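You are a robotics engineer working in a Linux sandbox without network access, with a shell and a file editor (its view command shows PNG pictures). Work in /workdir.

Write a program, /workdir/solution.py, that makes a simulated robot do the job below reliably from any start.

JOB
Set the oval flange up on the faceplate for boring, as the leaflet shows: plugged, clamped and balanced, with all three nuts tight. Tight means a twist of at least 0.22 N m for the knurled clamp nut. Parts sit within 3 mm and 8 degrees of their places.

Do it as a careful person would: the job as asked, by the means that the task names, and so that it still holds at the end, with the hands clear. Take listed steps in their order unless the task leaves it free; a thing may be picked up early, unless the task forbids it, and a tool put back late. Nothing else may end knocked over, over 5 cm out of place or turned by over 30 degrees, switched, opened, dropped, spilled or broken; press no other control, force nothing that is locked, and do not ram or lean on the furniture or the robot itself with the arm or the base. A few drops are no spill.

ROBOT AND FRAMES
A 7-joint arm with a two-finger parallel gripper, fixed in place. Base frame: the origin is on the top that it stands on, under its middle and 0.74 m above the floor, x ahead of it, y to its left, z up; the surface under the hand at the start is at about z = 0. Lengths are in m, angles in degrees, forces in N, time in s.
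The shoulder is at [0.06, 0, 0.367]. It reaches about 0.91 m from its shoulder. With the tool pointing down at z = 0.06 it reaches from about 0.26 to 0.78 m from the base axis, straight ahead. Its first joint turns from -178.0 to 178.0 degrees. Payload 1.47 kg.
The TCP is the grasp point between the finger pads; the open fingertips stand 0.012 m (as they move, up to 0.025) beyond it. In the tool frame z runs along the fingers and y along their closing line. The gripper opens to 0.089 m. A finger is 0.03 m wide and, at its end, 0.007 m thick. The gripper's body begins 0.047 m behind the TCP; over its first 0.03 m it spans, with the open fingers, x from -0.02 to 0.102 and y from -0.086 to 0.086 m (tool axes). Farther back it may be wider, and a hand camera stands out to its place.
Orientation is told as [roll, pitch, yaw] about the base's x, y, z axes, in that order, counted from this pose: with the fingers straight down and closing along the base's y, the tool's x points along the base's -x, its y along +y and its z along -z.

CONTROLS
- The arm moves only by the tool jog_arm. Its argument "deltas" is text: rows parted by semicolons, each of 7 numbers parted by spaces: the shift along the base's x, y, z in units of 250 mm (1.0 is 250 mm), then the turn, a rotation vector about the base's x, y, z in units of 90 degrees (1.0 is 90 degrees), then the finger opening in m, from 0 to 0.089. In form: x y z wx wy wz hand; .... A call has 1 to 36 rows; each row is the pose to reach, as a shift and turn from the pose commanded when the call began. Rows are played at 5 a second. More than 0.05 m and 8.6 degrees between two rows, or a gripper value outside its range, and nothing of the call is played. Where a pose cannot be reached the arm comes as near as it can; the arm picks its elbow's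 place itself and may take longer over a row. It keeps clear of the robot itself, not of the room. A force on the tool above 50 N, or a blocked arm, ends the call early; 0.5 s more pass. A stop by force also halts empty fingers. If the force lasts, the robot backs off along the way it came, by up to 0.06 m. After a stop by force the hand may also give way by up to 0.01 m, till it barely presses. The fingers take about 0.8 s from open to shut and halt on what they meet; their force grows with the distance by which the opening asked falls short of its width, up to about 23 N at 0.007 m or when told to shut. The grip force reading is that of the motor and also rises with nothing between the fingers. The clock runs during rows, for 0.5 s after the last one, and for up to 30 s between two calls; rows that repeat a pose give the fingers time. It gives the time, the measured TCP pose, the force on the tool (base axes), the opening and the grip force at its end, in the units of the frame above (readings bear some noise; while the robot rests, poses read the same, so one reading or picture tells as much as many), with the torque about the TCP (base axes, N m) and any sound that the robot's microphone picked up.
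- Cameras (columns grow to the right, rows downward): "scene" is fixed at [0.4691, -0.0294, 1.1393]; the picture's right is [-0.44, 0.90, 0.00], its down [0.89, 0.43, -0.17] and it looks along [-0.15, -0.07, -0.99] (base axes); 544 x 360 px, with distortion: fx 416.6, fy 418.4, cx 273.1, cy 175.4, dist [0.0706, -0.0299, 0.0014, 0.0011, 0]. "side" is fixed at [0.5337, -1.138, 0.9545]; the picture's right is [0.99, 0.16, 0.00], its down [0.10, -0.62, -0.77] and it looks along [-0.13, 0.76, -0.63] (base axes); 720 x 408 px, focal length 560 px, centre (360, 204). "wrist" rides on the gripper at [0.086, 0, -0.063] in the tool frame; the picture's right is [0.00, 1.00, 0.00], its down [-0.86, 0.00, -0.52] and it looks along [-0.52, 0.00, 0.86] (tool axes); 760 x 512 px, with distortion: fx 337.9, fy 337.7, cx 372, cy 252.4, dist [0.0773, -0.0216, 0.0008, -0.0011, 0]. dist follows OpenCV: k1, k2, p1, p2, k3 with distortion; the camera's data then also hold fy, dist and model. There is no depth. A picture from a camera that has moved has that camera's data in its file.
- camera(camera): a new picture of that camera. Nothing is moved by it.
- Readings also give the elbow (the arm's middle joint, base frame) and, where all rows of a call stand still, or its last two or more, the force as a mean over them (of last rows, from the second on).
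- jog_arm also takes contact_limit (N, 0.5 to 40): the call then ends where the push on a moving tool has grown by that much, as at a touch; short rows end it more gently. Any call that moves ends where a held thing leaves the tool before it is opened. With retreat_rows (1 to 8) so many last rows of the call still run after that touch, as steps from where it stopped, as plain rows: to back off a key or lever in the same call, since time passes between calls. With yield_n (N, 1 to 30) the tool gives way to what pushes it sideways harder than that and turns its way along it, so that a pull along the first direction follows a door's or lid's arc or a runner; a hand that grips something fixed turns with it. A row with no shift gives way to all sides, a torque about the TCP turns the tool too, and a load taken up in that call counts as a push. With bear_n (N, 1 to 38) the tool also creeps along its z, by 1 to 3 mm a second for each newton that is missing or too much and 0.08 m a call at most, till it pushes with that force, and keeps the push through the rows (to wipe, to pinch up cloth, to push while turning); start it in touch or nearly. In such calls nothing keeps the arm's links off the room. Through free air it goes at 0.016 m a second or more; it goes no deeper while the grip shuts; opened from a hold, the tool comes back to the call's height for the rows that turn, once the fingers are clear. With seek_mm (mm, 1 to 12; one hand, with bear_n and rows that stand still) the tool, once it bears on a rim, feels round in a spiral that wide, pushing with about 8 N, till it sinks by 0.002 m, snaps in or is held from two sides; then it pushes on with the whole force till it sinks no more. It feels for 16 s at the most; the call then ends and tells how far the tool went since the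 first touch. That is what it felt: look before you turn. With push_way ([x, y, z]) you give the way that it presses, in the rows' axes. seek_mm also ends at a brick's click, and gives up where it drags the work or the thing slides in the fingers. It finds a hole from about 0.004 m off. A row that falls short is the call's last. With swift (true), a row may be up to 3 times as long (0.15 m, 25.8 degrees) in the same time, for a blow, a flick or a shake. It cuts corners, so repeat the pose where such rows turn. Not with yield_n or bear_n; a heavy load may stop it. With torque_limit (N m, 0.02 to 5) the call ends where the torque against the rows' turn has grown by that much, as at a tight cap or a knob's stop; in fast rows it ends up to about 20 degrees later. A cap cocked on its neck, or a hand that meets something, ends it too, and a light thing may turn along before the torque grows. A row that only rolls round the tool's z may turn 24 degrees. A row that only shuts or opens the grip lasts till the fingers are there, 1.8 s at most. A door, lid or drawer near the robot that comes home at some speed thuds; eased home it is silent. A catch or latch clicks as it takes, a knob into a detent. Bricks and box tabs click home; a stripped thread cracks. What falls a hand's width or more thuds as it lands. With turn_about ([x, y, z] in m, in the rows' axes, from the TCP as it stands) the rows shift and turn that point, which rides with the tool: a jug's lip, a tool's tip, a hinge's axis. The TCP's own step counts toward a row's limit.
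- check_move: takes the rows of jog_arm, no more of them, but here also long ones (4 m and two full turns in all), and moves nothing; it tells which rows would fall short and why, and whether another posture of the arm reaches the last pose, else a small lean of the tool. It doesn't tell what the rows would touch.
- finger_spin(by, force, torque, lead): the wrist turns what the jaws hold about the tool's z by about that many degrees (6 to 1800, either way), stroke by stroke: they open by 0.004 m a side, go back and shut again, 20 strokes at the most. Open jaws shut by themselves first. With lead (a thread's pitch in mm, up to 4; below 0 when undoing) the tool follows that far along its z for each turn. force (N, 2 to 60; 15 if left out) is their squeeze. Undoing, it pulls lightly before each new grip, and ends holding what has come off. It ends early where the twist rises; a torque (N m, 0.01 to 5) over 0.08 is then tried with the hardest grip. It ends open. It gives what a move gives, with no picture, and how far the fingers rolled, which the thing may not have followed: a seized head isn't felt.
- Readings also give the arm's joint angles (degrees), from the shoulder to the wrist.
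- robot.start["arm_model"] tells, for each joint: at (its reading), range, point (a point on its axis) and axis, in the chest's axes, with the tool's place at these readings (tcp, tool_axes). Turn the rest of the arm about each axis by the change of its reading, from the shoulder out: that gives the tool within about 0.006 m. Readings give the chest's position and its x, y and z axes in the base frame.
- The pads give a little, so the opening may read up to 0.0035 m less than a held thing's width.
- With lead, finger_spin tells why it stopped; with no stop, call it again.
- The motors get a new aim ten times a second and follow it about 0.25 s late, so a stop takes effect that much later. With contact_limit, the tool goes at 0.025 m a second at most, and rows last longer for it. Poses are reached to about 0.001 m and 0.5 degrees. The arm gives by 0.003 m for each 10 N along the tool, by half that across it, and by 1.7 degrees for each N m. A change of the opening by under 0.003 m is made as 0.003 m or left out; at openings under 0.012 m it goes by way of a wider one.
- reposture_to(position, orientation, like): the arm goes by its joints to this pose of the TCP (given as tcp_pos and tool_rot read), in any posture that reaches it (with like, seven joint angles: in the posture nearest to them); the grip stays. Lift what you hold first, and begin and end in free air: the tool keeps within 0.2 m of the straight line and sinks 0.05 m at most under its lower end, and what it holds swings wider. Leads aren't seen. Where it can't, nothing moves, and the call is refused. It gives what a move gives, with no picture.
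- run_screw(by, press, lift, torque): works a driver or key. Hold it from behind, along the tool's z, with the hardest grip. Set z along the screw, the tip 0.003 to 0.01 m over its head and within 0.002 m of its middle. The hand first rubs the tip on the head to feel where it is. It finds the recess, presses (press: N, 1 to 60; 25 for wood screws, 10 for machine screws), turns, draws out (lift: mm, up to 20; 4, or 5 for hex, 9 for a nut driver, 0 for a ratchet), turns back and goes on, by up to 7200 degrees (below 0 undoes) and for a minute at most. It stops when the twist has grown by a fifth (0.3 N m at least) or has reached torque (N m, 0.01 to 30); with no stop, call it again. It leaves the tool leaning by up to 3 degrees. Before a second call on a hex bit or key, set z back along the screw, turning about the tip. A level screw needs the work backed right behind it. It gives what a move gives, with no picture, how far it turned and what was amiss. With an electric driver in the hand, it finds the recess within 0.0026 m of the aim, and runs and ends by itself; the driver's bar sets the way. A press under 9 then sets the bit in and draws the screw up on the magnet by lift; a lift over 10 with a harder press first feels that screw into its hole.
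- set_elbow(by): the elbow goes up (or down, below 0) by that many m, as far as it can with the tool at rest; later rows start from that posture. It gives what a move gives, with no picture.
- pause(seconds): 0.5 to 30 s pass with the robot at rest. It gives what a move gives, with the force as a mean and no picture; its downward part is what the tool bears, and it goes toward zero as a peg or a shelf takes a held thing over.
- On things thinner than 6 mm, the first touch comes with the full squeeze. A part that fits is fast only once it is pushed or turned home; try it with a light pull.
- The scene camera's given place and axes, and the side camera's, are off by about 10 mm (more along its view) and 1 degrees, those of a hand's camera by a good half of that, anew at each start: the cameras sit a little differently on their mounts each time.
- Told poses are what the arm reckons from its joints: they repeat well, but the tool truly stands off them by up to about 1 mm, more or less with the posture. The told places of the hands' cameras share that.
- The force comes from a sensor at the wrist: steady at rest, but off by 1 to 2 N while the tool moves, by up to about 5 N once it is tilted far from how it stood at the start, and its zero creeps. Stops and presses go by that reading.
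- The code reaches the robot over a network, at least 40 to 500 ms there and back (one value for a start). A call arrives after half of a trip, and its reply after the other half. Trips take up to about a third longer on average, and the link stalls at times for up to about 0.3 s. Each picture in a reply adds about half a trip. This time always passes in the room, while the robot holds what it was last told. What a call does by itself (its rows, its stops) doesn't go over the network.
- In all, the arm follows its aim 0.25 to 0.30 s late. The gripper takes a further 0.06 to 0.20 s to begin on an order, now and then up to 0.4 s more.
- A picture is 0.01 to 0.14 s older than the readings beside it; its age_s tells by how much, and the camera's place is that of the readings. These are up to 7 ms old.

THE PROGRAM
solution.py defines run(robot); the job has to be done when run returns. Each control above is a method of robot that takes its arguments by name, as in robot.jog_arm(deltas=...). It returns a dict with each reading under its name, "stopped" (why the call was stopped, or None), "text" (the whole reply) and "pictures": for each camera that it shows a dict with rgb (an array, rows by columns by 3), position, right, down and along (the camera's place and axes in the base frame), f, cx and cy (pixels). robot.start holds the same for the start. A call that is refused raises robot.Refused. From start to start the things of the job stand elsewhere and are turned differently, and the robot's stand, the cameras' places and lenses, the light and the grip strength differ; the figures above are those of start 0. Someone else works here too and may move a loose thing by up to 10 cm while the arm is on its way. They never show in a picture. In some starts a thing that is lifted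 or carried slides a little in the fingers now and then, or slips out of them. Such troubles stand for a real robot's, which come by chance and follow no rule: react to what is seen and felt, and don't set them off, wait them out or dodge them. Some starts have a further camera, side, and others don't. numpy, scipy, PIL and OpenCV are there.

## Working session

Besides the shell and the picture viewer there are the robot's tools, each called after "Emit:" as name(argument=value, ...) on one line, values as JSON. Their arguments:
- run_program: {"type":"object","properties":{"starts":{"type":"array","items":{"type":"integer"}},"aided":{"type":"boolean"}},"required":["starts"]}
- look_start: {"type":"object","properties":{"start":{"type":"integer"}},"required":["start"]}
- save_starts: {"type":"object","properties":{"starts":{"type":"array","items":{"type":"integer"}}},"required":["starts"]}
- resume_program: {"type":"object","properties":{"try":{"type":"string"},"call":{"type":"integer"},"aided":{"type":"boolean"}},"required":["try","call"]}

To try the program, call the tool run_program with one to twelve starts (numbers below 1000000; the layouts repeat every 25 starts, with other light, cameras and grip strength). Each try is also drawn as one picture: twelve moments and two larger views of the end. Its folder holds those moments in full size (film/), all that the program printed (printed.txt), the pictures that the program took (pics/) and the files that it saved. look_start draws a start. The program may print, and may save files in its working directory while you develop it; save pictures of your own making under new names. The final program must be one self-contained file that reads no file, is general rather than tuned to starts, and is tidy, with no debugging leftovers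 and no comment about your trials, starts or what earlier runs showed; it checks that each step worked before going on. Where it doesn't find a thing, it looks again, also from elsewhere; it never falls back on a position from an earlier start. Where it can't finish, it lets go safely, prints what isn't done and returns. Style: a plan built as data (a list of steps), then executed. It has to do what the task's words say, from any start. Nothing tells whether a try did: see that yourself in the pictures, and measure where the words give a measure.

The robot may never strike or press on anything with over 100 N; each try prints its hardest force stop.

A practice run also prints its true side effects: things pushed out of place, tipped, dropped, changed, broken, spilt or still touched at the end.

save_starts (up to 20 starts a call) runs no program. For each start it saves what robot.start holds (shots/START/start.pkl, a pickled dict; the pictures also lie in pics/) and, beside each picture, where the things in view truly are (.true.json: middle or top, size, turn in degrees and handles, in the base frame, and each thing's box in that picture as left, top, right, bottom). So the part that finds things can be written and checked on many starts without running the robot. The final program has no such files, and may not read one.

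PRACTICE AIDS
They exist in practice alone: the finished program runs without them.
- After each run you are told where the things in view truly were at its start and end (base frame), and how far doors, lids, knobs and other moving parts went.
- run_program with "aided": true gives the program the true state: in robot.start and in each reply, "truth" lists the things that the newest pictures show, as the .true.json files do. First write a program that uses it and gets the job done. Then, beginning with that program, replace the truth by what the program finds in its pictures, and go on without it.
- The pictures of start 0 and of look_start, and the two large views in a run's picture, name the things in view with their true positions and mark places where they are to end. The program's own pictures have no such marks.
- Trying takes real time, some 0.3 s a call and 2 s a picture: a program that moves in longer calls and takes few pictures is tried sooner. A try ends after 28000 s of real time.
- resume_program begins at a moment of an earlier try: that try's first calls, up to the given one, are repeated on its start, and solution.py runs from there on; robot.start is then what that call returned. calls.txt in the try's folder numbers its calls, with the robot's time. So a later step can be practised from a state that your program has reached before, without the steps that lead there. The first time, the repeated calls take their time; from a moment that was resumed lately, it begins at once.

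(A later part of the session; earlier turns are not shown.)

```bash
cd /workdir/dev; cat src/a_shapes.py src/c_hand.py
```

```text
"""Sets the oval flange up on the faceplate for boring, in the order of the leaflet.

The hand camera is calibrated on the faceplate, and the bench is surveyed. Then each step of
PLAN fetches one part, fits it and checks it. Things are found by matching their outlines and
colours to the pictures. Lengths are in m and angles in degrees, but drawings are in mm.
"""
import re
from contextlib import suppress
from copy import copy
from dataclasses import dataclass, field
from functools import cache, cached_property
from itertools import product

import cv2
import numpy as np
from scipy.ndimage import map_coordinates, maximum_filter
from scipy.optimize import least_squares
from scipy.spatial import ConvexHull, cKDTree
from scipy.spatial.transform import Rotation

MM = 0.001


# ---------------------------------------------------------------- poses

def pose(at=(0, 0, 0), yaw=0.0, pitch=0.0):
    """A 4x4 pose: pitched about y, then turned about z, then shifted."""
    (cy, cp), (sy, sp) = np.cos(np.radians((yaw, pitch))), np.sin(np.radians((yaw, pitch)))
    return np.array([[cy * cp, -sy, cy * sp, at[0]], [sy * cp, cy, sy * sp, at[1]], [-sp, 0, cp, at[2]], [0, 0, 0, 1]])


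def nudge(six):
    """A 4x4 pose from a shift and a rotation vector in radians."""
    T = np.eye(4)
    T[:3, :3] = cv2.Rodrigues(np.array(six[3:], float))[0]
    T[:3, 3] = six[:3]
    return T


def zoom(centre, factor):
    return pose(centre) @ np.diag([factor, factor, factor, 1]) @ pose(-centre)


def apply(T, points):
    return np.asarray(points) @ T[:3, :3].T + T[:3, 3]


def inverse(T):
    return np.linalg.inv(T)


def heading(vector):
    return np.degrees(np.arctan2(vector[1], vector[0]))


def towards(angle):
    return np.array([np.cos(np.radians(angle)), np.sin(np.radians(angle)), 0.0])


def wrap(angle, period=360):
    return (angle + period / 2) % period - period / 2


def apart(a, b):
    """The distance between two points, seen from above."""
    return np.hypot(a[0] - b[0], a[1] - b[1])


UP = np.array([0.0, 0.0, 1.0])


# ---------------------------------------------------------------- shapes

class Solid:
    """A convex body of one colour, given by its corners."""

    def __init__(self, corners, colour=None):
        self.corners = np.asarray(corners, float) * MM
        self.colour = colour
        self.hull = ConvexHull(self.corners)
        self.planes = np.unique(self.hull.equations.round(6), axis=0)

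    def blocks(self, points, eye):
        """Which of the points this body hides from the eye."""
        normals, offsets = self.planes[:, :3].T, self.planes[:, 3]
        depth = -(points @ normals + offsets + 0.2 * MM)
        slope = (eye - points) @ normals
        cut = depth / np.where(slope == 0, 1e-12, slope)
        return np.where(slope < 0, cut, 0).max(1) < np.where(slope >= 0, cut, 1).min(1)

    def skin(self, spacing):
        """Points spread over the surface, about that far apart."""
        points = [self.corners]
        for a, b, c in self.corners[self.hull.simplices]:
            n = int(max(np.linalg.norm(b - a), np.linalg.norm(c - a), np.linalg.norm(c - b)) / spacing) + 1
            i, j = np.triu_indices(n + 1)
            points.append(a + np.outer(i / n, b - a) + np.outer(1 - j / n, c - a))
        points = np.vstack(points)
        return points[np.unique((points / spacing).round(), axis=0, return_index=True)[1]]


def circle(radius, x=0.0, count=40):
    angles = np.linspace(0, 2 * np.pi, count, endpoint=False)
    return np.c_[x + radius * np.cos(angles), radius * np.sin(angles)]


def at_height(outline, z):
    return np.c_[outline, np.full(len(outline), z)]


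def lathe(colour, *rings):
    """A turned body through rings of (radius, height)."""
    return Solid(np.vstack([at_height(circle(r), z) for r, z in rings]), colour)


def disc(colour, radius, low, high, chamfer=0.6):
    return lathe(colour, (radius - chamfer, low), (radius, low + chamfer),
                 (radius, high - chamfer), (radius - chamfer, high))


def slab(colour, outline, low, high):
    return Solid(np.vstack([at_height(outline, low), at_height(outline, high)]), colour)


def block(x, y, z, colour=None):
    return Solid([(a, b, c) for a in x for b in y for c in z], colour)


@dataclass(eq=False)
class Shape:
    """A thing as drawn: its bodies, the main one first, and its bores as (x, radius, low, high).

    A part is gripped across `width` on the band between two heights, and has a `stem` that goes
    into a hole. Its look repeats after a turn of `period` (0 if it is round), and `two_faced`
    parts have no wrong side up.
    """
    name: str
    solids: list
    bores: list = field(default_factory=list)
    width: float = 0
    band: tuple = (0, 0)
    stem: float = 0
    period: float = 0
    two_faced: bool = False

    @cached_property
    def corners(self):
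        return np.vstack([solid.corners for solid in self.solids])

    @cached_property
    def height(self):
        return self.corners[:, 2].max()

    @cached_property
    def radius(self):
        return np.hypot(*self.corners[:, :2].T).max()

    @cached_property
    def middle(self):
        return UP * self.height / 2

    @cached_property
    def heart(self):
        """The middle of what has the main body's colour."""
        corners = np.vstack([solid.corners for solid in self.solids if solid.colour == self.solids[0].colour])
        return (corners.min(0) + corners.max(0)) / 2

    @cached_property
    def bulk(self):
        return np.linalg.norm(self.corners - self.middle, axis=1).max()

    @cached_property
    def skin(self):
        spacing = np.clip(self.radius / 35, 2.5 * MM, 8 * MM)
        return np.vstack([solid.skin(spacing) for solid in self.solids])


BUSH = Shape('locating bush', [disc('copper', 13, 12, 22, 0.9), disc('copper', 9, 0, 12.5, 0.9)],
             [(0, 5.4, 1, 21)], width=26 * MM, band=(12, 22), stem=12 * MM)
BUTTON = Shape('rest button', [disc('black', 9, 12, 22), disc('black', 5, 0, 12.5, 0.9)],
               width=18 * MM, band=(12, 22), stem=12 * MM)
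FLANGE = Shape('oval flange',
               [slab('steel', np.vstack([circle(15, -40), circle(25), circle(15, 40)]), 0.3, 11.7),
                disc('steel', 16, 11, 28)],
               [(0, 9, 1, 27), (-40, 5.5, 1, 11), (40, 5.5, 1, 11)], width=32 * MM, band=(12, 28), period=180)
PLUG = Shape('locating plug', [lathe('red', (9, 22.3), (9, 40.5), (7.5, 42)),
                               lathe('steel', (2, 0), (5, 5), (5, 22.8))], width=18 * MM, band=(22, 42), stem=22 * MM)
POST = Shape('heel post', [disc('steel', 10, 12, 34), disc('steel', 5, 0, 12.5, 0.9),
                           lathe('steel', (3.5, 33.5), (3.5, 39.5), (2, 41))],
             width=20 * MM, band=(12, 34), stem=12 * MM)
STRAP = Shape('strap clamp',
              [slab('blue', [(-33, -12), (21, -12), (33, -6), (33, 6), (21, 12), (-33, 12)], 0.2, 9.8)],
              [(7, 5.6, 1, 9), (-23, 4.2, 1, 9)], width=24 * MM, band=(0, 10), period=360, two_faced=True)
LARGE_WEIGHT = Shape('large balance weight', [disc('green', 28, 0, 14)], [(0, 5.5, 1, 13)],
                     width=56 * MM, band=(0, 14), two_faced=True)
SMALL_WEIGHT = Shape('small balance weight', [disc('green', 21, 0, 14)], [(0, 5.5, 1, 13)],
                     width=42 * MM, band=(0, 14), two_faced=True)
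WASHER = Shape('clamp washer', [disc('steel', 12, 0, 5, 0.4)], [(0, 5.5, 0.8, 4.2)],
               width=24 * MM, band=(0, 5), two_faced=True)
NUT = Shape('clamp nut', [disc('brass', 15, 6, 18), disc('brass', 10, 0, 6.5)], [(0, 5.2, 1, 17)],
            width=30 * MM, band=(6, 18))
PARTS = [BUSH, BUTTON, FLANGE, PLUG, POST, STRAP, LARGE_WEIGHT, SMALL_WEIGHT, WASHER, NUT]

LOW_RACK = Shape('low rack', [block((-95, 95), (-22.5, 22.5), (0, 20), 'pine')], period=180)
TALL_RACK = Shape('tall rack', [block((-95, 95), (-22.5, 22.5), (0, 30), 'pine')], period=180)
HOLDER = Shape('washer holder', [block((-70, 70), (-21, 21), (0, 12), 'pine')], period=180)
PEGS = Shape('pegs', [slab(None, circle(4.5, x, 12), 12, 26) for x in (-48, 0, 48)])
PEG_SHOULDER = 20 * MM
SHEET = Shape('leaflet', [Solid([(x, y, z) for x in (-210, 210) for y, z in ((0, 1), (2, 1), (153, 258), (155, 258))])])
PROP = Shape('leaflet prop', [Solid([(x, y, z) for x in (-175, 175) for y, z in ((4, 0), (200, 0), (150, 240))])])
STAND = Shape('robot stand', [block((-140, 135), (-135, 210), (70, 100)), slab(None, circle(110), 0, 70),
                              slab(None, circle(75), 100, 400), slab(None, circle(40) + (-110, 150), 100, 600)])

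# The faceplate's frame lies in its face, with x towards the outer bush hole. It stands in the middle of
# the bench, which has walls along two sides; these are given as planes in that frame.
FACE_HEIGHT = 46 * MM
FACEPLATE = Shape('faceplate', [slab('steel', circle(110, count=90), -22, 0)])
BENCH_SIZE = np.array([1.3, 0.8])
WALLS = np.array([[0, -1, 0, 0.42], [1, 0, 0, 0.7]])
STUDS = [(40, 44, 49), (40, -44, 49), (-72, 0, 45)]
STUD_SHAPES = Shape('studs', [slab('steel', circle(5, count=12) + (x, y), 0, top) for x, y, top in STUDS])


def face_marks():
    """The scribed rings and the edges of the slots: points, directions across, and which are lines."""
    points, across, lines = [], [], []
    for radius in (55, 100):
        ring = circle(1, count=90)
        points += list(ring * radius)
        across += list(ring)
        lines += [True] * len(ring)
    for angle in (180, 125, -125):
        u, v = towards(angle)[:2], towards(angle + 90)[:2]
        edges = [(r * u + 5 * side * v, side * v) for r in np.linspace(39, 93, 16) for side in (1, -1)]
        edges += [(r * u + s * v, side * u) for r, side in ((36, -1), (96, 1)) for s in np.linspace(-3, 3, 5)]
        points += [point for point, _ in edges]
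        across += [normal for _, normal in edges]
        lines += [False] * len(edges)
    return at_height(np.array(points), 0) * MM, at_height(np.array(across), 0), np.array(lines)


MARKS, MARKS_ACROSS, MARK_IS_LINE = face_marks()


@dataclass(eq=False)
class Thing:
    """A shape at a place, and how well that matched the picture."""
    shape: Shape
    T: np.ndarray
    score: float = 0.0

    @cached_property
    def middle(self):
        return apply(self.T, self.shape.middle)

    @property
    def band_middle(self):
        return apply(self.T, UP * np.mean(self.shape.band) * MM)

    @property
    def skin(self):
        return apply(self.T, self.shape.skin)

    @property
    def upright(self):
        return self.T[2, 2] > 0.97

    @property
    def standing(self):
        return abs(self.T[2, 2]) > 0.97

    @property
    def landmarks(self):
        """Points just inside the main body."""
        corners = self.shape.solids[0].corners
        return apply(self.T, 0.2 * corners.mean(0) + 0.8 * corners[::len(corners) // 16 or 1])

    def holds(self, points, margin):
        """Which of the points lie within that margin of the thing's bodies, bores included."""
        points = apply(inverse(self.T), points)
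        return np.any([(points @ solid.planes[:, :3].T + solid.planes[:, 3]).max(1) < margin
                       for solid in self.shape.solids], axis=0)

    def overlaps(self, other):
        return (apart(self.middle, other.middle) < self.shape.radius + other.shape.radius + 0.02
                and max(self.holds(other.skin, -MM).mean(), other.holds(self.skin, -MM).mean()) > 0.04)

    def ousts(self, other):
        """Whether the two cannot both lie loose where they seem to."""
        return apart(self.middle, other.middle) < 0.012 or self.overlaps(other)

    def hides(self, points, eye):
        """Which of the points this thing hides from the eye."""
        rays, way = points - eye, self.middle - eye
        nearest = rays * np.clip(rays @ way / (rays * rays).sum(1), 0, 1)[:, None]
        if np.linalg.norm(nearest - way, axis=1).min() > self.shape.bulk:
            return np.zeros(len(points), bool)
        back = inverse(self.T)
        points, eye = apply(back, points), apply(back, eye)
        return np.any([solid.blocks(points, eye) for solid in self.shape.solids], axis=0)


# ---------------------------------------------------------------- the hand and its room

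SHOULDER = np.array([0.06, 0.0, 0.367])
UPPER_ARM, FOREARM, FOREARM_DROOP = 0.298, 0.351, 12.75
FLIP = np.diag([-1.0, 1.0, -1.0, 1.0])
CAMERA_AT = np.array([0.086, 0.0, -0.063])
WIDEST = 0.089
RELEASE = 0.006
BOX_MARGINS = np.array([0, 0, 0, 0, 1, 1, 3, 3, 5]) * MM


def azimuth(point):
    return heading(point - SHOULDER)


@dataclass(frozen=True, eq=False)
class Aim:
    """A pose of the tool with its closing line level; a positive pitch raises the camera's side."""
    at: np.ndarray
    yaw: float
    pitch: float = 0.0

    @staticmethod
    def of(T, near=0.0):
        """The aim nearest to a 4x4 tool pose, with its yaw counted near that one."""
        return Aim(T[:3, 3].copy(), near + wrap(heading(T[:3, 1]) - 90 - near), heading((-T[2, 2], T[2, 0])))

    @cached_property
    def T(self):
        return pose(self.at, self.yaw, self.pitch) @ FLIP

    @cached_property
    def wrist(self):
        """The middle of the arm's wrist, which is set off from the tool's axis towards the shoulder."""
        axis = self.T[:3, 2]
        back = self.at - 0.247 * axis
        side = SHOULDER + 0.25 * UP - back
        side -= (side @ axis) * axis
        return back + 0.076 * side / np.linalg.norm(side)

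    @cached_property
    def stretch(self):
        return np.linalg.norm(self.wrist - SHOULDER)

    @cached_property
    def slack(self):
        """How many degrees the tool could lean further outward before the wrist risks flipping over."""
        out, axis, reach = towards(azimuth(self.wrist)), self.T[:3, 2], self.wrist - SHOULDER
        cosine = (FOREARM ** 2 + self.stretch ** 2 - UPPER_ARM ** 2) / (2 * FOREARM * self.stretch)
        forearm = heading((reach @ out, reach[2])) - np.degrees(np.arccos(min(cosine, 1))) - FOREARM_DROOP
        aside = abs(out[0] * axis[1] - out[1] * axis[0])
        return wrap(forearm - heading((axis @ out, axis[2]))) + 25 - min(50 * aside, 30)

    @property
    def in_reach(self):
        return 0.15 < self.stretch < 0.644 and apart(self.wrist, SHOULDER) > 0.12 and self.slack > 0

    @property
    def cost(self):
        """A cost that grows with the lean, and towards the limits of the reach and of the wrist's turn."""
        spare = min(self.twist, 360 - self.twist) - abs(self.pitch * np.sin(np.radians(self.twist)))
        if not self.in_reach or spare < 15:
            return np.inf
        return (3 * np.exp((self.stretch - 0.644) / 0.015) + 3 * np.exp((0.15 - self.stretch) / 0.04)
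                + 6 * np.exp(-spare / 25) + 3 * np.exp(-self.slack / 10) + (self.pitch / 35) ** 2)

    def shifted(self, shift):
        return Aim(self.at + shift, self.yaw, self.pitch)

    def backed(self, distance):
        return self.shifted(-distance * self.T[:3, 2])

    def turn_from(self, other):
        return np.hypot(self.yaw - other.yaw, self.pitch - other.pitch)

    def among(self, others, within=0.03):
        return any(self.turn_from(other) < 20 and apart(self.at, other.at) < within for other in others)

    @property
    def twist(self):
        """The yaw against the way from the shoulder, 0 to 360; the wrist's end stops are at both ends."""
        return (self.yaw - azimuth(self.at)) % 360

    def wound(self):
        """The same pose, with the yaw counted as the wrist has to turn."""
        return Aim(self.at, azimuth(self.at) + self.twist, self.pitch)


def overhead(turn, reach, z, yaw, pitch=0.0):
    """An aim by its turn about the shoulder and its reach from there."""
    return Aim(SHOULDER * (1, 1, 0) + reach * towards(turn) + z * UP, yaw, pitch)


def spaced(waypoints, step, turn):
    """Poses along the waypoints after the first, at most so far and so many degrees apart."""
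    aims = []
    for a, b in zip(waypoints, waypoints[1:]):
        count = int(np.ceil(max(np.linalg.norm(b.at - a.at) / step, b.turn_from(a) / turn) - 1e-6))
        aims += [Aim(a.at + (b.at - a.at) * s, a.yaw + (b.yaw - a.yaw) * s, a.pitch + (b.pitch - a.pitch) * s)
                 for s in np.linspace(0, 1, count + 1)[1:]]
    return aims


def tip_reach(opening):
    """How far the fingertips stand beyond the TCP; they swing on links of 55 mm."""
    return np.sqrt(0.055 ** 2 - (opening / 2 - 0.009) ** 2) - 0.030


@cache
def hand_boxes(opening):
    """The hand as boxes in the tool frame, by their two corners; the fingers' boxes come first."""
    inner, tip = opening / 2 / MM, tip_reach(opening) / MM
    boxes = []
    for half_width, thickness, low, high in ((15, 7, tip - 17, tip), (15, 12.5, tip - 42, tip - 17),
                                             (17, 24, tip - 62, tip - 41)):
        boxes += [((-half_width, inner, low), (half_width, inner + thickness, high)),
                  ((-half_width, -inner - thickness, low), (half_width, -inner, high))]
    span = max(inner + 42, 62)
    boxes += [((-20, -span, -100), (20, span, -47)), ((20, -25, -140), (105, 25, -72)),
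              ((-45, -55, -300), (45, 55, -77))]
    return np.array(boxes) * MM


def finger_shape(opening):
    """The fingers, their links and the gripper's body, a little swollen, as they screen the hand camera."""
    inner, tip = opening / 2 / MM, tip_reach(opening) / MM
    solids = [block(*box.T) for box in hand_boxes(opening)[[0, 1, 2, 3, 6]] / MM + [[-1, -0.5, 0], [1, 0.5, 1.5]]]
    link = [(inner, tip - 42), (inner + 14, tip - 42), (0.5 * inner + 40, -47), (5, -47)]
    return Shape('fingers', solids + [Solid([(x, side * y, z) for x in (-18, 18) for y, z in link]) for side in (1, -1)])


def gaze(target, distance, yaw, pitch):
    """The pose from which the hand camera has the target in view above the fingers, at that distance."""
    axes = Aim(np.zeros(3), yaw, pitch).T[:3, :3]
    return Aim(target - axes @ (CAMERA_AT + distance * np.array([-0.42, 0, 0.907])), yaw, pitch).wound()
```

```bash
cd /workdir/dev; cat src/c_room.py src/d_arm.py
```

```text
LEVELS = (0, 0.13, 0.16, 0.2, 0.26, 0.34)


def carried(held, aim):
    """A thing that is given in the tool's frame, at this pose of the tool."""
    return Thing(held.shape, aim.T @ held.T, held.score)


def in_hand(thing, aim):
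    return Thing(thing.shape, inverse(aim.T) @ thing.T, thing.score)


class Room:
    """The things around the hand, as obstacles and as screens."""

    def __init__(self, things, walls):
        self.things, self.planes = things, np.vstack([(0, 0, 1, 0), walls])
        self.points = np.vstack([thing.skin for thing in things]).astype(np.float32)
        self.tree, self.cells = cKDTree(self.points), {}
        self.leaflet = cKDTree(np.vstack([thing.skin for thing in things if thing.shape is SHEET] + [-UP]))

    def around(self, point):
        """The obstacles' points within the fingers' range of about that point."""
        cell = tuple((point / 0.02).round())
        if cell not in self.cells:
            self.cells[cell] = self.points[self.tree.query_ball_point(0.02 * np.array(cell), 0.11)]
        return self.cells[cell]

    def clearance(self, aim, opening):
        """The least gap around the hand, up to 1 cm. It counts threefold ahead of the tips, which feel their way."""
        boxes = hand_boxes(round(opening, 4))
        centres, halves = boxes.mean(1), (boxes[:, 1] - boxes[:, 0]) / 2
        axes, at = aim.T[:3, :3].astype(np.float32), aim.at.astype(np.float32)
        normals, offsets = self.planes[:, :3].T, self.planes[:, 3]
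        gaps = (apply(aim.T, centres) @ normals + offsets - halves @ abs(axes.T @ normals)).min(1)
        gaps[:2] *= 3
        for group in (slice(0, 2), slice(2, 6), slice(6, 9)):
            if (gaps - BOX_MARGINS).min() <= 0:
                return 0.0
            points = self.around(aim.at) if group.start < 6 else self.points[(self.points - at) @ axes[:, 2] < -0.035]
            local = (points - at) @ axes
            near = local[((local > boxes[group, 0].min(0) - 0.015) & (local < boxes[group, 1].max(0) + 0.015)).all(1)]
            if len(near):
                outside = np.maximum(abs(near[:, None] - centres[group]) - halves[group], 0)
                outside[..., 2] *= 3 if group.start == 0 else 1
                gaps[group] = np.minimum(gaps[group], np.sqrt((outside * outside).sum(2).min(0)))
        forearm = aim.wrist + np.outer((0, 0.2, 0.4), SHOULDER + 0.15 * UP - aim.wrist)
        heel = apply(aim.T, (-0.076 * np.sign(aim.pitch), 0, -0.247))
        return min((gaps - BOX_MARGINS).min(), ([aim.wrist, aim.backed(0.247).at] @ normals + offsets).min() - 0.08,
                   self.leaflet.query(forearm, distance_upper_bound=0.1)[0].min() - 0.08,
                   self.tree.query(heel, distance_upper_bound=0.08)[0] - 0.06 if abs(aim.pitch) > 35 else 1, 0.01)

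    def gap(self, thing):
        """The least gap between a thing and the obstacles, up to 1 cm."""
        return min(self.tree.query(thing.skin[::2], distance_upper_bound=0.01)[0].min(), 0.01)

    def hidden(self, points, aim):
        """The share of the points that the hand camera cannot see from this pose of the tool."""
        eye = apply(aim.T, CAMERA_AT)
        return np.any([thing.hides(points, eye) for thing in self.things], axis=0).mean()

    def passes(self, aims, opening, held, margin):
        """Whether the hand, with what it holds, keeps that margin and its reach at all these poses."""
        return all(aim.in_reach and self.clearance(aim, opening) >= margin
                   and (held is None or self.gap(carried(held, aim)) >= margin) for aim in aims)

    def route(self, start, goal, opening, held):
        """The lowest clear way between two poses in free air, or None."""
        count = int(max(np.linalg.norm(goal.at - start.at) / 0.035, goal.turn_from(start) / 7)) + 2
        shares = np.linspace(0, 1, count + 1)
        turns, radii, slope, twists, pitches = np.linspace(
            *[(azimuth(end.at), apart(end.at, SHOULDER), end.at[2], end.yaw - azimuth(end.at), end.pitch)
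              for end in (start, goal)], count + 1).T
        bow = np.minimum(1, 3 * np.minimum(shares, 1 - shares))
        tracks = [np.linspace(start.at, goal.at, count + 1)]
        tracks += [SHOULDER + np.array([r * towards(turn) for r, turn in zip(reach, turns)])
                   for reach in (radii, radii + (0.36 - radii) * bow)]
        margin = 0.8 * min(min(self.clearance(end, opening), self.gap(carried(held, end)) if held else 1)
                           for end in (start, goal))
        for margin, height, lean, rise, track in product((margin, min(margin, 2.5 * MM)), LEVELS, (1, 1 - bow), (1, bow), tracks):
            places = np.c_[track[:, :2], slope + rise * np.maximum(height - slope, 0)]
            way = [Aim(at, azimuth(at) + twist, pitch) for at, twist, pitch in zip(places, twists, pitches * lean)]
            way = spaced([start] + way + [goal], 0.044, 8) or [goal]
            probes = way[::-3] + spaced([start] + way, 0.02, 8)
            if min(apart(at, SHOULDER) for at in places) > 0.09 and self.passes(probes, opening, held, margin):
                return way
        return None

    def vantages(self, target, count):
        """Poses from which the hand camera sees the bench around a place, each from another side."""
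        around = target + at_height(circle(0.05, count=8), 0.012)
        aims = [gaze(target, distance, azimuth(target) + twist, pitch) for distance, twist, pitch in
                product((0.26, 0.33), range(60, 301, 30), (-20, -5, 10, 25, 40))]
        costs = {aim: aim.cost - (aim.pitch / 35) ** 2 + ((aim.pitch - 15) / 30) ** 2 + 4 * aim.at[2]
                 + 4 * self.hidden(around, aim) for aim in aims if aim.at[2] > 0.14 and self.passes([aim], 0, None, 0.009)}
        chosen = []
        for aim in sorted(costs, key=costs.get):
            eye = apply(aim.T, CAMERA_AT)
            if len(chosen) < count and all(apart(eye, apply(other.T, CAMERA_AT)) > 0.09 for other in chosen):
                chosen.append(aim)
        return sorted(chosen, key=lambda aim: aim.twist)


# ---------------------------------------------------------------- grasps

PITCHES = (0, 10, -10, 20, -20, 30, -30, 38, -38, 45, -45, 52)
APPROACH = 0.085
ABOVE = 0.012


@dataclass
class Seat:
    """Where a part is to go, and how far it slides straight down to get there.

    On the bench it may face any way, unless it lies. A nut on its stud has to be on the tool's axis.
    """
    thing: Thing
    slides: float
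    on_bench: bool = False

    @property
    def hover(self):
        return UP * (self.slides + ABOVE)

    @property
    def drops(self):
        """The heights from which the part may be let go: once it is guided, or when it is to lie anyway."""
        guided = self.slides > 0.01 and not self.on_bench and self.thing.shape is not NUT
        most = min(self.slides - 6.5 * MM, 0.013) if guided or not self.thing.upright else MM
        return np.arange(0, most, 2.5 * MM)

    def poses(self, held):
        """The poses of the tool, its closing line level, that put the held part on the seat."""
        shape, T = self.thing.shape, self.thing.T
        if shape is NUT and not self.on_bench and (held.T[2, 2] > -0.9985 or abs(held.middle[0]) > 2 * MM):
            return []
        flips = [np.eye(4), pose(UP * shape.height, 180, 180)][:1 + shape.two_faced]
        turns = np.arange(0, 360, 15 if self.on_bench or not shape.period else shape.period)
        if not self.thing.upright:
            turns = (0, -10, 10)
        aims = []
        for flip in flips:
            tool = flip @ inverse(held.T)
            spins = [0] if shape.period else [side - heading(tool[:3, 1]) for side in (90, 270)[:2 - self.thing.upright]]
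            for spin, turn in product(spins, turns):
                there = pose(self.thing.middle, turn) @ pose(-self.thing.middle) @ T @ pose(yaw=spin) @ tool
                aim = Aim.of(there)
                if abs(there[2, 1]) < 0.1 and abs(aim.pitch) < 56:
                    aims.append(aim.wound())
        return aims


def squeeze_cost(gap):
    return np.inf if gap < 0.7 * MM else max(0, 5 * MM / gap - 1)


def placing(room, seat, held, yaw, shunned=()):
    """The cheapest clear way to seat the held part: its cost, the tool's pose, and how far above that it lets go."""
    best = (np.inf, None, 0)
    opening = held.shape.width + RELEASE
    options = [(aim.cost + abs(aim.yaw - yaw) / 300 + 500 * drop, aim, drop)
               for aim, drop in product(seat.poses(held), seat.drops) if not aim.among(shunned)]
    for cost, aim, drop in sorted(options, key=lambda option: option[0]):
        if cost > best[0] - 0.3 or cost == np.inf:
            break
        low = aim.shifted(UP * drop)
        cost += squeeze_cost(room.clearance(low, opening))
        free = [low.shifted(seat.hover * share) for share in (0.3, 0.6, 1)] + [low.backed(0.03), low.backed(0.06)]
        if cost < best[0] and room.passes(free, opening, None, 0.7 * MM):
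            best = (cost, aim, drop)
    return best


@cache
def grips(band, slant):
    """Places for the middle of a part's band on the pads, as (cost, across, depth from the fingertips).

    `slant` is the angle between the part's axis and the fingers.
    """
    length = band[1] - band[0]
    along, across = np.outer(towards(slant)[:2], np.linspace(-0.5, 0.5, 21) * length)
    usual = max(length / 2 - 1.5, 3.5)
    options = []
    for offset, depth in product(np.arange(-12, 15, 3), {usual + 3, usual, max(usual - 2.5, 1), 1, -2}):
        touch = ((abs(offset + across) < 14) & (along < depth)).mean() * length
        bite = depth - along.min()
        if touch > 3.4 and bite > 3:
            options.append((1.5 * (min(length, 10) / touch) ** 2 + (offset / 7) ** 2 + 0.15 * abs(depth - usual) + 4 / bite,
                            offset * MM, depth * MM))
    return options


def grasps(thing):
    """The poses of the tool in which the fingers close on the thing, each with a cost; cheapest first."""
    shape = thing.shape
    centre = thing.band_middle
    if shape.period and abs(thing.T[2, 2]) < 0.7:
        yaws = []
    elif shape is STRAP or not thing.standing:
        yaws = heading(thing.T[:3, 0 if shape is STRAP else 2]) + np.array([0, 180])
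    else:
        yaws = np.arange(0, 360, 10)
    options = []
    for yaw, pitch in product(yaws, PITCHES):
        axes = Aim(centre, yaw, pitch).T[:3, :3]
        plain = Aim(centre - axes[:, 2] * tip_reach(shape.width), yaw, pitch).wound()
        axis, strain = axes.T @ thing.T[:3, 2], plain.cost
        options += [(cost + strain, plain, axes @ (-offset, 0, depth))
                    for cost, offset, depth in grips(shape.band, round(heading((axis[2], axis[0])))) if strain < np.inf]
    for cost, plain, shift in sorted(options, key=lambda option: option[0]):
        yield cost, plain.shifted(shift)


def handlings(parts):
    """Ways to go on with one of the parts, as (cost, part, stance on the bench or None for the seat).

    A fallen part may have to be laid down first, or carried into the open, so that it can be righted.
    """
    for cost, stance in ((0, None), (8, UPRIGHT)):
        yield from ((cost, part, stance) for part in parts if part.upright or not part.standing)
    fallen = [part for part in parts if not part.upright]
    yield from ((24, part, TOPPLING if part.standing else LYING) for part in fallen)
    yield from ((46, part, UPTURNED) for part in fallen if part.standing)


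def way_out(room, thing, aim):
    """Waypoints that lift the thing off what it stands in, and then clear: up, back, or from under an overhang."""
    held, foot = in_hand(thing, aim), thing.skin[:, 2].min()
    core = apply(thing.T, (7 * MM * (thing.shape is STRAP), 0, 0))
    inside = room.points[np.hypot(*(room.points - core)[:, :2].T) < 6 * MM, 2]
    caught = thing.standing and (inside < foot + thing.shape.height).any()
    free = aim.shifted(UP * (np.max(inside[inside < foot + 0.055 * caught], initial=foot) - foot + 3 * MM))
    ways = [[free, free.backed(APPROACH)], [free, free.shifted(UP * 0.05)],
            [free, free.backed(0.05), free.backed(0.05).shifted(UP * 0.025)]]
    for turn in range(0, 360, 45):
        aside = free.shifted(0.014 * towards(aim.yaw + turn))
        ways.append([free, aside, aside.shifted(UP * 0.05)])
    best = (MM, None)
    for way in ways:
        aims = spaced(way, 0.01, 10)
        if room.passes([free] + aims, thing.shape.width, None, 0.5 * MM):
            gap = min(room.gap(carried(held, step)) for step in aims)
            best = max(best, (gap, way), key=lambda option: option[0])
        if best[0] > 3.5 * MM:
            break
    return best[1]


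@dataclass
class Grasp:
    """A way to take a thing: the tool's pose and opening, and the way out."""
    cost: float
    thing: Thing
    aim: Aim
    opening: float
    way_out: list

    @property
    def hover(self):
        return self.aim.backed(0.045 / np.cos(np.radians(min(abs(self.aim.pitch), 45))))


def plan_grasp(room, thing, seat, limit, shunned):
    """The best way below a cost limit to take the thing so that it can go on the seat, or None."""
    best, placings, width, dead_ends = None, {}, thing.shape.width, 0
    for cost, aim in grasps(thing):
        if cost > limit or dead_ends > 20:
            break
        if aim.among(shunned):
            continue
        held = in_hand(thing, aim)
        key = (*(held.T[:3, 3] / MM).round(), *(50 * held.T[:3, 2]).round(), *(50 * held.T[:3, 0] * bool(thing.shape.period)).round())
        if placings.get(key, 0) + cost > limit:
            continue
        tight, opening = min((squeeze_cost(room.clearance(aim, width + slack)) + extra, width + slack)
                             for slack, extra in ((0.012, 0), (0.006, 1)))
        if cost + tight > limit:
            continue
        if key not in placings:
            placings[key] = placing(room, seat, held, aim.yaw)[0]
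        grasp = Grasp(cost + tight + placings[key], thing, aim, opening, [])
        if grasp.cost < limit:
            grasp.cost += 8 * room.hidden(apply(thing.T, thing.shape.solids[0].corners[::10]), grasp.hover) ** 2
        if (grasp.cost < limit and room.passes([aim], width, None, 0.7 * MM)
                and room.passes(spaced([aim, aim.backed(APPROACH)], 0.02, 10), opening, None, 0.7 * MM)):
            grasp.way_out = way_out(room, thing, aim)
            if grasp.way_out:
                best, limit = grasp, grasp.cost - 0.5
            else:
                dead_ends += 1
    return best


def strokes(room, thing):
    """Ways for the shut fingers to move a thing, as (cost, pose where they meet it, direction, whether from above)."""
    skin = thing.skin
    top = skin[:, 2].max()
    crest = skin[skin[:, 2] > top - 0.7 * MM]
    tips = ((0, 0), (0, 0.011), (0, -0.011), (25, -0.015), (-25, 0.015), (45, -0.015))
    for turn in range(0, 360, 20):
        way = towards(turn)
        gaps = [room.tree.query(skin[::4] + s * way + 3 * MM * UP)[0].min() for s in (0.012, 0.025, 0.04)]
        goal = thing.middle + 0.04 * way
        gain = (100 * np.minimum(gaps, 0.025).sum() + 100 * min(room.tree.query(goal + 0.1 * UP)[0], 0.08)
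                + 2 * abs(way @ thing.T[:3, 2]) - 60 * max(apart(goal, SHOULDER) - 0.6, 0))
        front = crest[crest @ way > (crest @ way).max() - 5 * MM].mean(0)
        spots = ((front, 3 * MM, True), (thing.middle, 4 * MM, False), (thing.middle, 9 * MM, False))
        for (spot, depth, drags), side, (pitch, offset) in product(spots, (90, 270, 0, 180), tips):
            edge = apply(Aim(np.zeros(3), turn + side, pitch).T, (offset, 0, tip_reach(0)))
            aim = Aim(np.r_[spot[:2], top - depth] - edge, turn + side, pitch).wound()
            if aim.cost < np.inf:
                yield aim.cost - gain + 100 * depth + 50 * abs(offset), aim, way, drags


def plan_stroke(room, thing, shunned):
    """The two ends of a stroke that drags or sweeps the thing into the open, or tips it over; None if there is none."""
    crowded = Room(room.things + [thing], room.planes[1:])
    for _, aim, way, drags in sorted(strokes(room, thing), key=lambda stroke: stroke[0]):
        end = aim.shifted(0.03 * way)
        if room.passes([aim, end], 0, None, MM):
            starts = (aim.shifted(-s * way) for s in np.arange(0.008, 0.07, 0.004))
            start = aim if drags else next((s for s in starts if crowded.clearance(s, 0) > 3 * MM), None)
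            if (start and not start.among(shunned, 0.01)
                    and crowded.passes(spaced([start.backed(0.008), start.backed(APPROACH)], 0.02, 10), 0, None, MM)
                    and room.passes(spaced([start.backed(0.01), start, end, end.backed(0.06)], 0.01, 10), 0, None, MM)):
                return start, end
    return None


# ---------------------------------------------------------------- the arm

class Trouble(Exception):
    """A step did not go as it should and may be tried again; `lost` is where its part was last known."""

    def __init__(self, message, lost=None):
        super().__init__(message)
        self.lost = lost


class GiveUp(Exception):
    """The job cannot be finished."""


class Arm:
    """Moves the tool and takes pictures; keeps track of the commanded pose and opening."""

    def __init__(self, robot):
        self.robot = robot
        self.reading = robot.start
        self.opening = min(robot.start['grip_width'], WIDEST)
        self.trim, self.neutral = np.eye(4), np.zeros(2)
        self.mounts = []
        self.take_bearings(self.measured)

    @property
    def width(self):
        return self.reading['grip_width']

    @property
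    def measured(self):
        T = pose(self.reading['tcp_pos'])
        T[:3, :3] = Rotation.from_euler('xyz', self.reading['tool_rot'], degrees=True).as_matrix()
        return T @ FLIP

    @property
    def contorted(self):
        """Whether the elbow or the wrist has swung far out of the arm's plane."""
        joints = self.reading['joint angles']
        return abs(joints[2]) > 30 or abs(joints[4]) > 80

    def holds(self, shape):
        return -4 * MM < self.width - shape.width < 2.5 * MM

    def take_bearings(self, T):
        """Counts further moves from this pose, with the yaw wound as the wrist's joints are."""
        joints = self.reading['joint angles']
        near = 180 + azimuth(T[:3, 3]) - joints[6] - joints[4] * np.cos(np.radians(joints[5]))
        self.T, self.aim = T, Aim.of(T, near)

    def rows(self, aims, opening):
        """The poses as the text of a call; the turns run on past a half turn."""
        rows, last = [], np.zeros(3)
        for aim in aims:
            turn = Rotation.from_matrix(aim.T[:3, :3] @ self.T[:3, :3].T).as_rotvec(degrees=True)
            if np.linalg.norm(turn - last) > 180:
                turn *= 1 - 360 / np.linalg.norm(turn)
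            rows.append(' '.join(f'{value:.5f}' for value in (*(aim.at - self.T[:3, 3]) / 0.25, *turn / 90, opening)))
            last = turn
        return ';'.join(rows)

    def jog(self, aims, opening=None, **options):
        """Plays one call of rows; tells whether it ran to its end."""
        self.opening = self.opening if opening is None else float(np.clip(opening, 0, WIDEST))
        self.reading = self.robot.jog_arm(deltas=self.rows(aims, self.opening), **options)
        missed = np.linalg.norm(self.measured[:3, 3] - aims[-1].at) > 5 * MM
        if self.reading['stopped'] or missed or {'bear_n', 'yield_n'} & set(options):
            self.take_bearings(self.measured)
            return False
        self.T, self.aim = aims[-1].T, aims[-1]
        return True

    def follow(self, waypoints, opening=None, step=0.045, **options):
        """Goes through the waypoints; tells whether nothing stopped the arm."""
        aims = spaced([self.aim] + list(waypoints), step, 8.0) + [waypoints[-1]]
        while aims:
            count = 1
            while count < min(len(aims), 36) and aims[count].turn_from(self.aim) < 130:
                count += 1
            if not self.jog(aims[:count], opening, **options):
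                return False
            aims = aims[count:]
        return True

    def grip(self, opening):
        self.jog([self.aim] * 2, opening)

    def falls_short(self, waypoints):
        """Whether the robot says that it cannot follow these waypoints."""
        aims = waypoints[:-3:len(waypoints) // 30 + 1] + waypoints[-3:]
        try:
            return 'would fall short' in self.robot.check_move(deltas=self.rows(aims, self.opening))['text']
        except self.robot.Refused:
            return True

    def spin(self, **options):
        self.reading = self.robot.finger_spin(**options)
        self.opening = self.width
        self.take_bearings(self.measured)

    def straighten(self, aim):
        """Goes by the joints to this pose, with the elbow up and the wrist wound as the aim is; tells whether it did."""
        like = [azimuth(aim.at), -10, 0, 128, 0, 61 - aim.pitch, 180 - aim.twist]
        try:
            self.reading = self.robot.reposture_to(position=aim.at.tolist(), like=like,
                                                   orientation=[0, aim.pitch, wrap(aim.yaw)])
        except self.robot.Refused:
            return False
        self.take_bearings(self.measured)
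        return True

    def look(self):
        """A view from the hand camera. Its told place is steadier than the readings, so moves count from it."""
        view = View(self.robot.camera(camera='wrist')['pictures']['wrist'], self.trim, self.neutral)
        self.mounts.append(inverse(self.measured) @ view.told)
        mount = np.mean(self.mounts, axis=0)
        mount[:3, :3] = Rotation.from_matrix(mount[:3, :3]).as_matrix()
        self.take_bearings(view.told @ inverse(mount))
        view.screens = [Thing(finger_shape(self.width), self.T)]
        return view
```

```bash
cd /workdir/dev; cat src/e_job.py; cat build.sh dbg.py wrap.py
```

```text
# ---------------------------------------------------------------- the job

@dataclass(frozen=True)
class Step:
    """A part and its seat on the faceplate, in mm: where its foot goes, and how far it slides in."""
    what: str
    shape: Shape
    at: tuple
    slides: float
    yaw: float = 0


PLAN = [
    Step('centre bush', BUSH, (0, 0, -12), 12),
    Step('outer bush', BUSH, (80, 0, -12), 12),
    Step('first rest button', BUTTON, (40, 17, -12), 12),
    Step('second rest button', BUTTON, (40, -17, -12), 12),
    Step('flange', FLANGE, (40, 0, 10), 0),
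    Step('centre plug', PLUG, (0, 0, 0), 22),
    Step('outer plug', PLUG, (80, 0, 0), 22),
    Step('first heel post', POST, (40, 74, -12), 12),
    Step('second heel post', POST, (40, -74, -12), 12),
    Step('first strap', STRAP, (40, 51, 22), 27, yaw=-90),
    Step('second strap', STRAP, (40, -51, 22), 27, yaw=90),
    Step('large weight', LARGE_WEIGHT, (-72, 0, 0), 45),
    Step('small weight', SMALL_WEIGHT, (-72, 0, 14), 31),
    Step('first clamp washer', WASHER, (40, 44, 32), 17),
    Step('second clamp washer', WASHER, (40, -44, 32), 17),
    Step('weight washer', WASHER, (-72, 0, 28), 17),
    Step('first clamp nut', NUT, (40, 44, 37), 12),
    Step('second clamp nut', NUT, (40, -44, 37), 12),
    Step('weight nut', NUT, (-72, 0, 33), 12),
]


class Bench:
    """What is known to be where."""

    def __init__(self, plate, views):
        self.plate = plate
        sheet = find_leaflet(views, plate)
        self.furniture = [Thing(FACEPLATE, plate), Thing(STUD_SHAPES, plate), Thing(STAND, np.eye(4)),
                          sheet, Thing(PROP, sheet.T)]
        self.loose, self.missed, self.fitted = [], [], {}
        for view in views:
            view.screens += self.furniture
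        search = Search(views, plate[:3, 3], 0.62)
        racks = [rack for shape in (LOW_RACK, TALL_RACK, HOLDER) for rack in search.find(shape, UPRIGHT, 0)]
        racks = [rack for rack in distinct(racks) if rack.score > 0.35]
        self.furniture += racks + [Thing(PEGS, rack.T) for rack in racks if rack.shape is HOLDER]
        bare = search.plain_places('bench')
        self.bare = bare[(abs(apply(inverse(plate), bare)[:, :2]) < BENCH_SIZE / 2 - 0.11).all(1)]
        for view in views:
            view.screens += racks
        self.update(search)

    @property
    def fixed(self):
        return self.furniture + list(self.fitted.values())

    def room(self, without=None):
        return Room([thing for thing in self.fixed + self.loose if thing is not without], WALLS @ inverse(self.plate))

    def seat(self, step):
        return Seat(Thing(step.shape, self.plate @ pose(np.array(step.at) * MM, step.yaw)), step.slides * MM)

    def spare_seat(self, thing, stance):
        """A free spot to put a part down and take it anew, where the hand can lean as far as righting it takes."""
        room = self.room(thing)
        gaps = room.tree.query(self.bare + UP * 0.03)[0]
        costs = [max(0, 0.08 - gap) * 40 + abs(apart(at, SHOULDER) - 0.45) * 3 + apart(at, self.plate[:3, 3])
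                 for at, gap in zip(self.bare, gaps)]
        options = [(spot, azimuth(spot) + side) for spot in self.bare[np.argsort(costs)] for side in (75, -75)]

        def roomy(option):
            spot, top = option
            aims = [Aim(spot + 0.04 * UP, top + skew + turn, pitch).backed(back)
                    for skew in (-12, 12) for turn, pitch in ((0, 45), (180, -45)) for back in (0, APPROACH)]
            return room.passes(aims, 0.04, None, 4 * MM)

        spot, top = next(filter(roomy, options), options[0])
        return Seat(resting(thing.shape, stance, 0, spot, top), 0.04, on_bench=True)

    def stock(self, shape):
        """The loose parts of a kind to choose from; those that have strayed onto the faceplate must go first."""
        parts = [thing for thing in self.loose if thing.shape is shape]
        return [thing for thing in parts if apart(thing.middle, self.plate[:3, 3]) < FACEPLATE.radius
                and thing.middle[2] > FACE_HEIGHT - 0.01] or parts

    def wanted(self, shape):
        return sum(step.shape is shape and step not in self.fitted for step in PLAN)

    def lacking(self, score=LIKELY):
        """The kinds of part of which too few are known with that score."""
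        return [shape for shape in PARTS
                if sum(thing.shape is shape and thing.score > score for thing in self.loose) < self.wanted(shape)]

    def footings(self, shape, usual):
        """The ways a part may rest, as (stance, level, what it rests on); either the usual ones or the rest."""
        flat = (LOW_RACK, TALL_RACK, HOLDER, FACEPLATE) + (FLANGE, STRAP, LARGE_WEIGHT, SMALL_WEIGHT) * (not usual)
        tops = [(apply(thing.T, thing.shape.solids[0].corners)[:, 2].max(), thing) for thing in self.fixed if thing.shape in flat]
        if usual:
            return ([(UPRIGHT, 0, None)]
                    + [(UPRIGHT, PEG_SHOULDER, thing) for _, thing in tops if thing.shape is HOLDER and shape is WASHER]
                    + [(UPRIGHT, top - shape.stem, thing) for top, thing in tops if thing.shape is not HOLDER and shape.stem])
        stances = [UPRIGHT, LYING] + [UPTURNED] * (not shape.two_faced) + [LEANING] * (shape in (BUSH, BUTTON, PLUG))
        return ([(stance, top, thing) for stance, (top, thing) in product(stances, [(0, None)] + tops)][1:]
                + [(UPRIGHT, rack.height - shape.stem, None) for rack in (LOW_RACK, TALL_RACK) if 0 < shape.stem < rack.height])

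    def doubts(self, thing):
        """How often the hand has come for such a thing at this very place in vain."""
        return sum(other.shape is thing.shape and np.linalg.norm(other.middle - thing.middle) < 8 * MM for other in self.missed)

    def weighed(self, thing, views):
        """The thing, judged on what the known parts around it do not account for, and doubted for each miss there."""
        others = [other for other in self.loose if apart(other.middle, thing.middle) < 0.1 and not other.ousts(thing)]
        score = judge(thing, [view.without(others) for view in views]).score
        return Thing(thing.shape, thing.T, score * 0.85 ** self.doubts(thing))

    def finds(self, search, shape, usual):
        """The parts of one kind that the search shows."""
        for stance, level, support in self.footings(shape, usual):
            if support is None:
                yield from search.find(shape, stance, level)
            elif search.reaches(support):
                yield from (thing for thing in search.part(support).find(shape, stance, level)
                            if support.holds(np.r_[thing.middle[:2], support.middle[2]][None], 4 * MM)[0])

    def clashes(self, thing):
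        """Whether the thing would lie inside a fitted part or on its twin, other than on its way to a seat."""
        seats = [self.seat(step).thing for step in PLAN if step.shape is thing.shape and step not in self.fitted]
        return (all(apart(thing.middle, seat.middle) > 5 * MM for seat in seats)
                and any(thing.overlaps(other) or other.shape is thing.shape and apart(thing.middle, other.middle) < 0.02
                        for other in self.fitted.values()))

    def keep(self, things):
        """Takes the likeliest of these things, as many as are wanted, for the loose parts."""
        things = distinct(thing for thing in things if thing.score > LIKELY and not self.clashes(thing))
        self.loose = [thing for shape in PARTS for thing in [t for t in things if t.shape is shape][:self.wanted(shape)]]

    def update(self, search):
        """Checks the parts that these views should show, and looks for those that are lacking, in ever rarer ways."""
        def add(things, least):
            things = [self.weighed(thing, search.views) for thing in things if thing.score > least]
            self.keep(self.loose + [thing for thing in things if thing.score > least])

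        shown = [thing for thing in self.loose if search.covers(thing)]
        self.loose = [thing for thing in self.loose if thing not in shown]
        add([settle(search.snap([thing]), search.views) for thing in shown], LIKELY)
        usual = [thing for shape in self.lacking(SURE) for thing in self.finds(search, shape, True)]
        add(usual, LIKELY)
        for shape in self.lacking(SURE):
            others = [thing for thing in self.loose if thing.shape is not shape]
            rare = [thing for thing in self.finds(search, shape, False) if not any(map(thing.ousts, others))]
            add(rare, LIKELY if shape in self.lacking() else SURE)
            if shape in self.lacking(SURE):
                others += list(self.fitted.values()) + [thing for thing in self.loose if thing.score > SURE]
                room = Room(self.furniture + others, WALLS @ inverse(self.plate))
                doubtful = distinct(thing for thing in usual + rare if thing.shape is shape
                                    and all(np.linalg.norm(thing.middle - other.middle) > 0.008 for other in others))
                add([thing for thing in map(search.propped, doubtful[:6])
                     if thing and room.gap(thing) < 4 * MM and not any(map(thing.overlaps, others))], SURE)
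#!/bin/bash
cd /workdir/dev; cat src/*.py > sol.py
if [ -n "$1" ]; then cat sol.py "$@" > ../solution.py; else cp sol.py ../solution.py; fi


# ---- debug
import pickle, os, time, traceback
_LOG = open('log.txt', 'w')
def _f(x):
    if isinstance(x, (float, np.floating)): return '%.2f' % x if abs(x) > 0.1 else '%.3f' % x
    if isinstance(x, np.ndarray): return '[' + ' '.join('%.1f' % v for v in x.ravel()) + ']'
    return str(x)
def log(*a): print(*map(_f, a), file=_LOG, flush=True)
class Spy:
    def __init__(s, r): s.r = r; s.start = r.start; s.Refused = r.Refused; s.n = 0; s.pic = 0; s.real = {}; s.t0 = time.time()
    def __getattr__(s, name):
        def call(**k):
            t0 = time.time()
            try: out = getattr(s.r, name)(**k)
            except Exception as e: log('  #', s.n, name, 'REFUSED', e); raise
            s.n += 1; s.real[name] = s.real.get(name, 0) + time.time() - t0
            opt = {a: b for a, b in k.items() if a not in ('deltas', 'position', 'orientation', 'like', 'camera')}
            if name == 'camera': s.pic += 1; log('  #', s.n, 'pic', s.pic)
            elif name == 'check_move': log('  #', s.n, name, out['text'][:150])
            else:
                head = ' | '.join(l for l in out['text'].split('\n') if l.split(':')[0] not in ('time_s', 'tcp_pos', 'tool_rot', 'ft_force', 'torque', 'grip_width', 'gripper_force', 'joint angles', 'elbow', 'chest position', 'chest axes'))
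                log('  #', s.n, name[:3], k.get('deltas', '').count(';') + 1, opt or '', 't%.0f' % out['time_s'], np.array(out['tcp_pos']) * 1000, 'F', np.array(out['ft_force']), 'w%.1f' % (out['grip_width'] * 1000), 'q', *['%.0f' % q for q in out['joint angles']], 'Tz%.2f' % out['torque'][2], head)
            return out
        return call
def _d(x):
    if isinstance(x, Aim): return 'Aim(%s y%.0f tw%.0f p%.1f)' % (_f(x.at * 1000), x.yaw, x.twist, x.pitch)
    if isinstance(x, Thing): return '%s(%s z%s y%.0f s%.2f)' % (x.shape.name.split()[-1], _f(x.middle * 1000), np.round(x.T[:3, 2], 2).tolist(), heading(x.T[:3, 0]), x.score)
    if isinstance(x, Grasp): return 'Grasp(%.1f %s %s o%.0f)' % (x.cost, _d(x.thing), _d(x.aim), x.opening * 1000)
    if isinstance(x, Step): return x.what
    if isinstance(x, Seat): return 'seat' + ('B' if x.on_bench else '')
    if isinstance(x, (float, np.floating)): return '%.1fmm' % (x * 1000)
    if isinstance(x, np.ndarray): return _f(x * 1000)
    if isinstance(x, (View, list, Search)): return ''
    if isinstance(x, tuple): return ' '.join(map(_d, x))
    if isinstance(x, Shape): return x.name
    return str(x)
def _wrap(cls, name, after=None):
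    f = getattr(cls, name)
    def g(self, *a):
        t0 = time.process_time()
        try: r = f(self, *a)
        except Exception as e:
            log('!', name, *map(_d, a), type(e).__name__, e); raise
        log('>', name, *map(_d, a), '=', _d(r), after(self, *a) if after else '', 'cpu%.0f' % (time.process_time() - t0) if time.process_time() - t0 > 2 else '')
        return r
    setattr(cls, name, g)
for _n in ('choose', 'push', 'recognise', 'line_up', 'lower', 'feel_in', 'put_down', 'screw_down', 'recover', 'do', 'comb', 'search', 'survey'):
    _wrap(Job, _n)
_wrap(Job, 'fetch', lambda s, *a: _d(s.held))
_wrap(Job, 'measure_hold', lambda s, *a: _d(s.held))
_wrap(Job, 'check'); _wrap(Job, 'is_over')
_inspect = inspect
def inspect(thing, views):
    r = _inspect(thing, views); log('> inspect', len(views), 'off', (r.middle - thing.middle) * 1000, 'tilt%.0f' % np.degrees(np.arccos(min(r.T[2, 2], 1))), 's%.2f' % r.score); return r
import fcntl, random
_survey_cal = calibrate
_lock = []
def calibrate(*a):
    if not _lock:
        _lock.append(open('/tmp/heavy%d.lock' % random.SystemRandom().randrange(3), 'w')); fcntl.flock(_lock[0], fcntl.LOCK_EX)
    return _survey_cal(*a)
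_comb = Job.comb
def _comb2(self, sides):
    if _lock and not _lock[0].closed: _lock[0].close()
    return _comb(self, sides)
Job.comb = _comb2
_wrap(Bench, 'update', lambda s, *a: ' '.join('%s%.0f%s' % (t.shape.name.split()[-1][:3], t.score * 100, '' if t.upright else '*') for t in s.loose) + ' lacking ' + str([x.name for x in s.lacking()]))
_run = run
def run(robot):
    spy = Spy(robot)
    try: _run(spy)
    except Exception:
        log(traceback.format_exc()); print('CRASH', traceback.format_exc()[-300:])
    import resource
    log('END real', time.time() - spy.t0, 'cpu', time.process_time(), 'rss', resource.getrusage(0).ru_maxrss // 1000, spy.real)
_ST = []
def _dump(job, tag):
    b = job.bench; pk = lambda t: (t.shape.name, t.T, t.score)
    _ST.append(dict(tag=tag, pic=job.robot.pic, T=job.arm.T, yaw=job.arm.aim.yaw, width=job.arm.width, held=job.held and pk(job.held), trim=job.arm.trim, neutral=job.arm.neutral, plate=b.plate,
        bare=b.bare, furniture=[pk(t) for t in b.furniture], loose=[pk(t) for t in b.loose], fitted=[PLAN.index(s) for s in b.fitted]))
    pickle.dump(_ST, open('states.pkl', 'wb'))
_look = Job.look
def _look2(self):
    v = _look(self); _dump(self, 'look'); return v
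Job.look = _look2
_do = Job.choose
def _guard(self, step):
    if time.time() - self.robot.t0 > 4500 or time.process_time() > 900: raise GiveUp('WATCHDOG')
    return _do(self, step)
Job.choose = _guard
import signal
def _alarm(*a): raise GiveUp('WATCHDOG alarm')
try: signal.signal(signal.SIGALRM, _alarm); signal.alarm(5400)
except Exception as e: log('no alarm', e)
```

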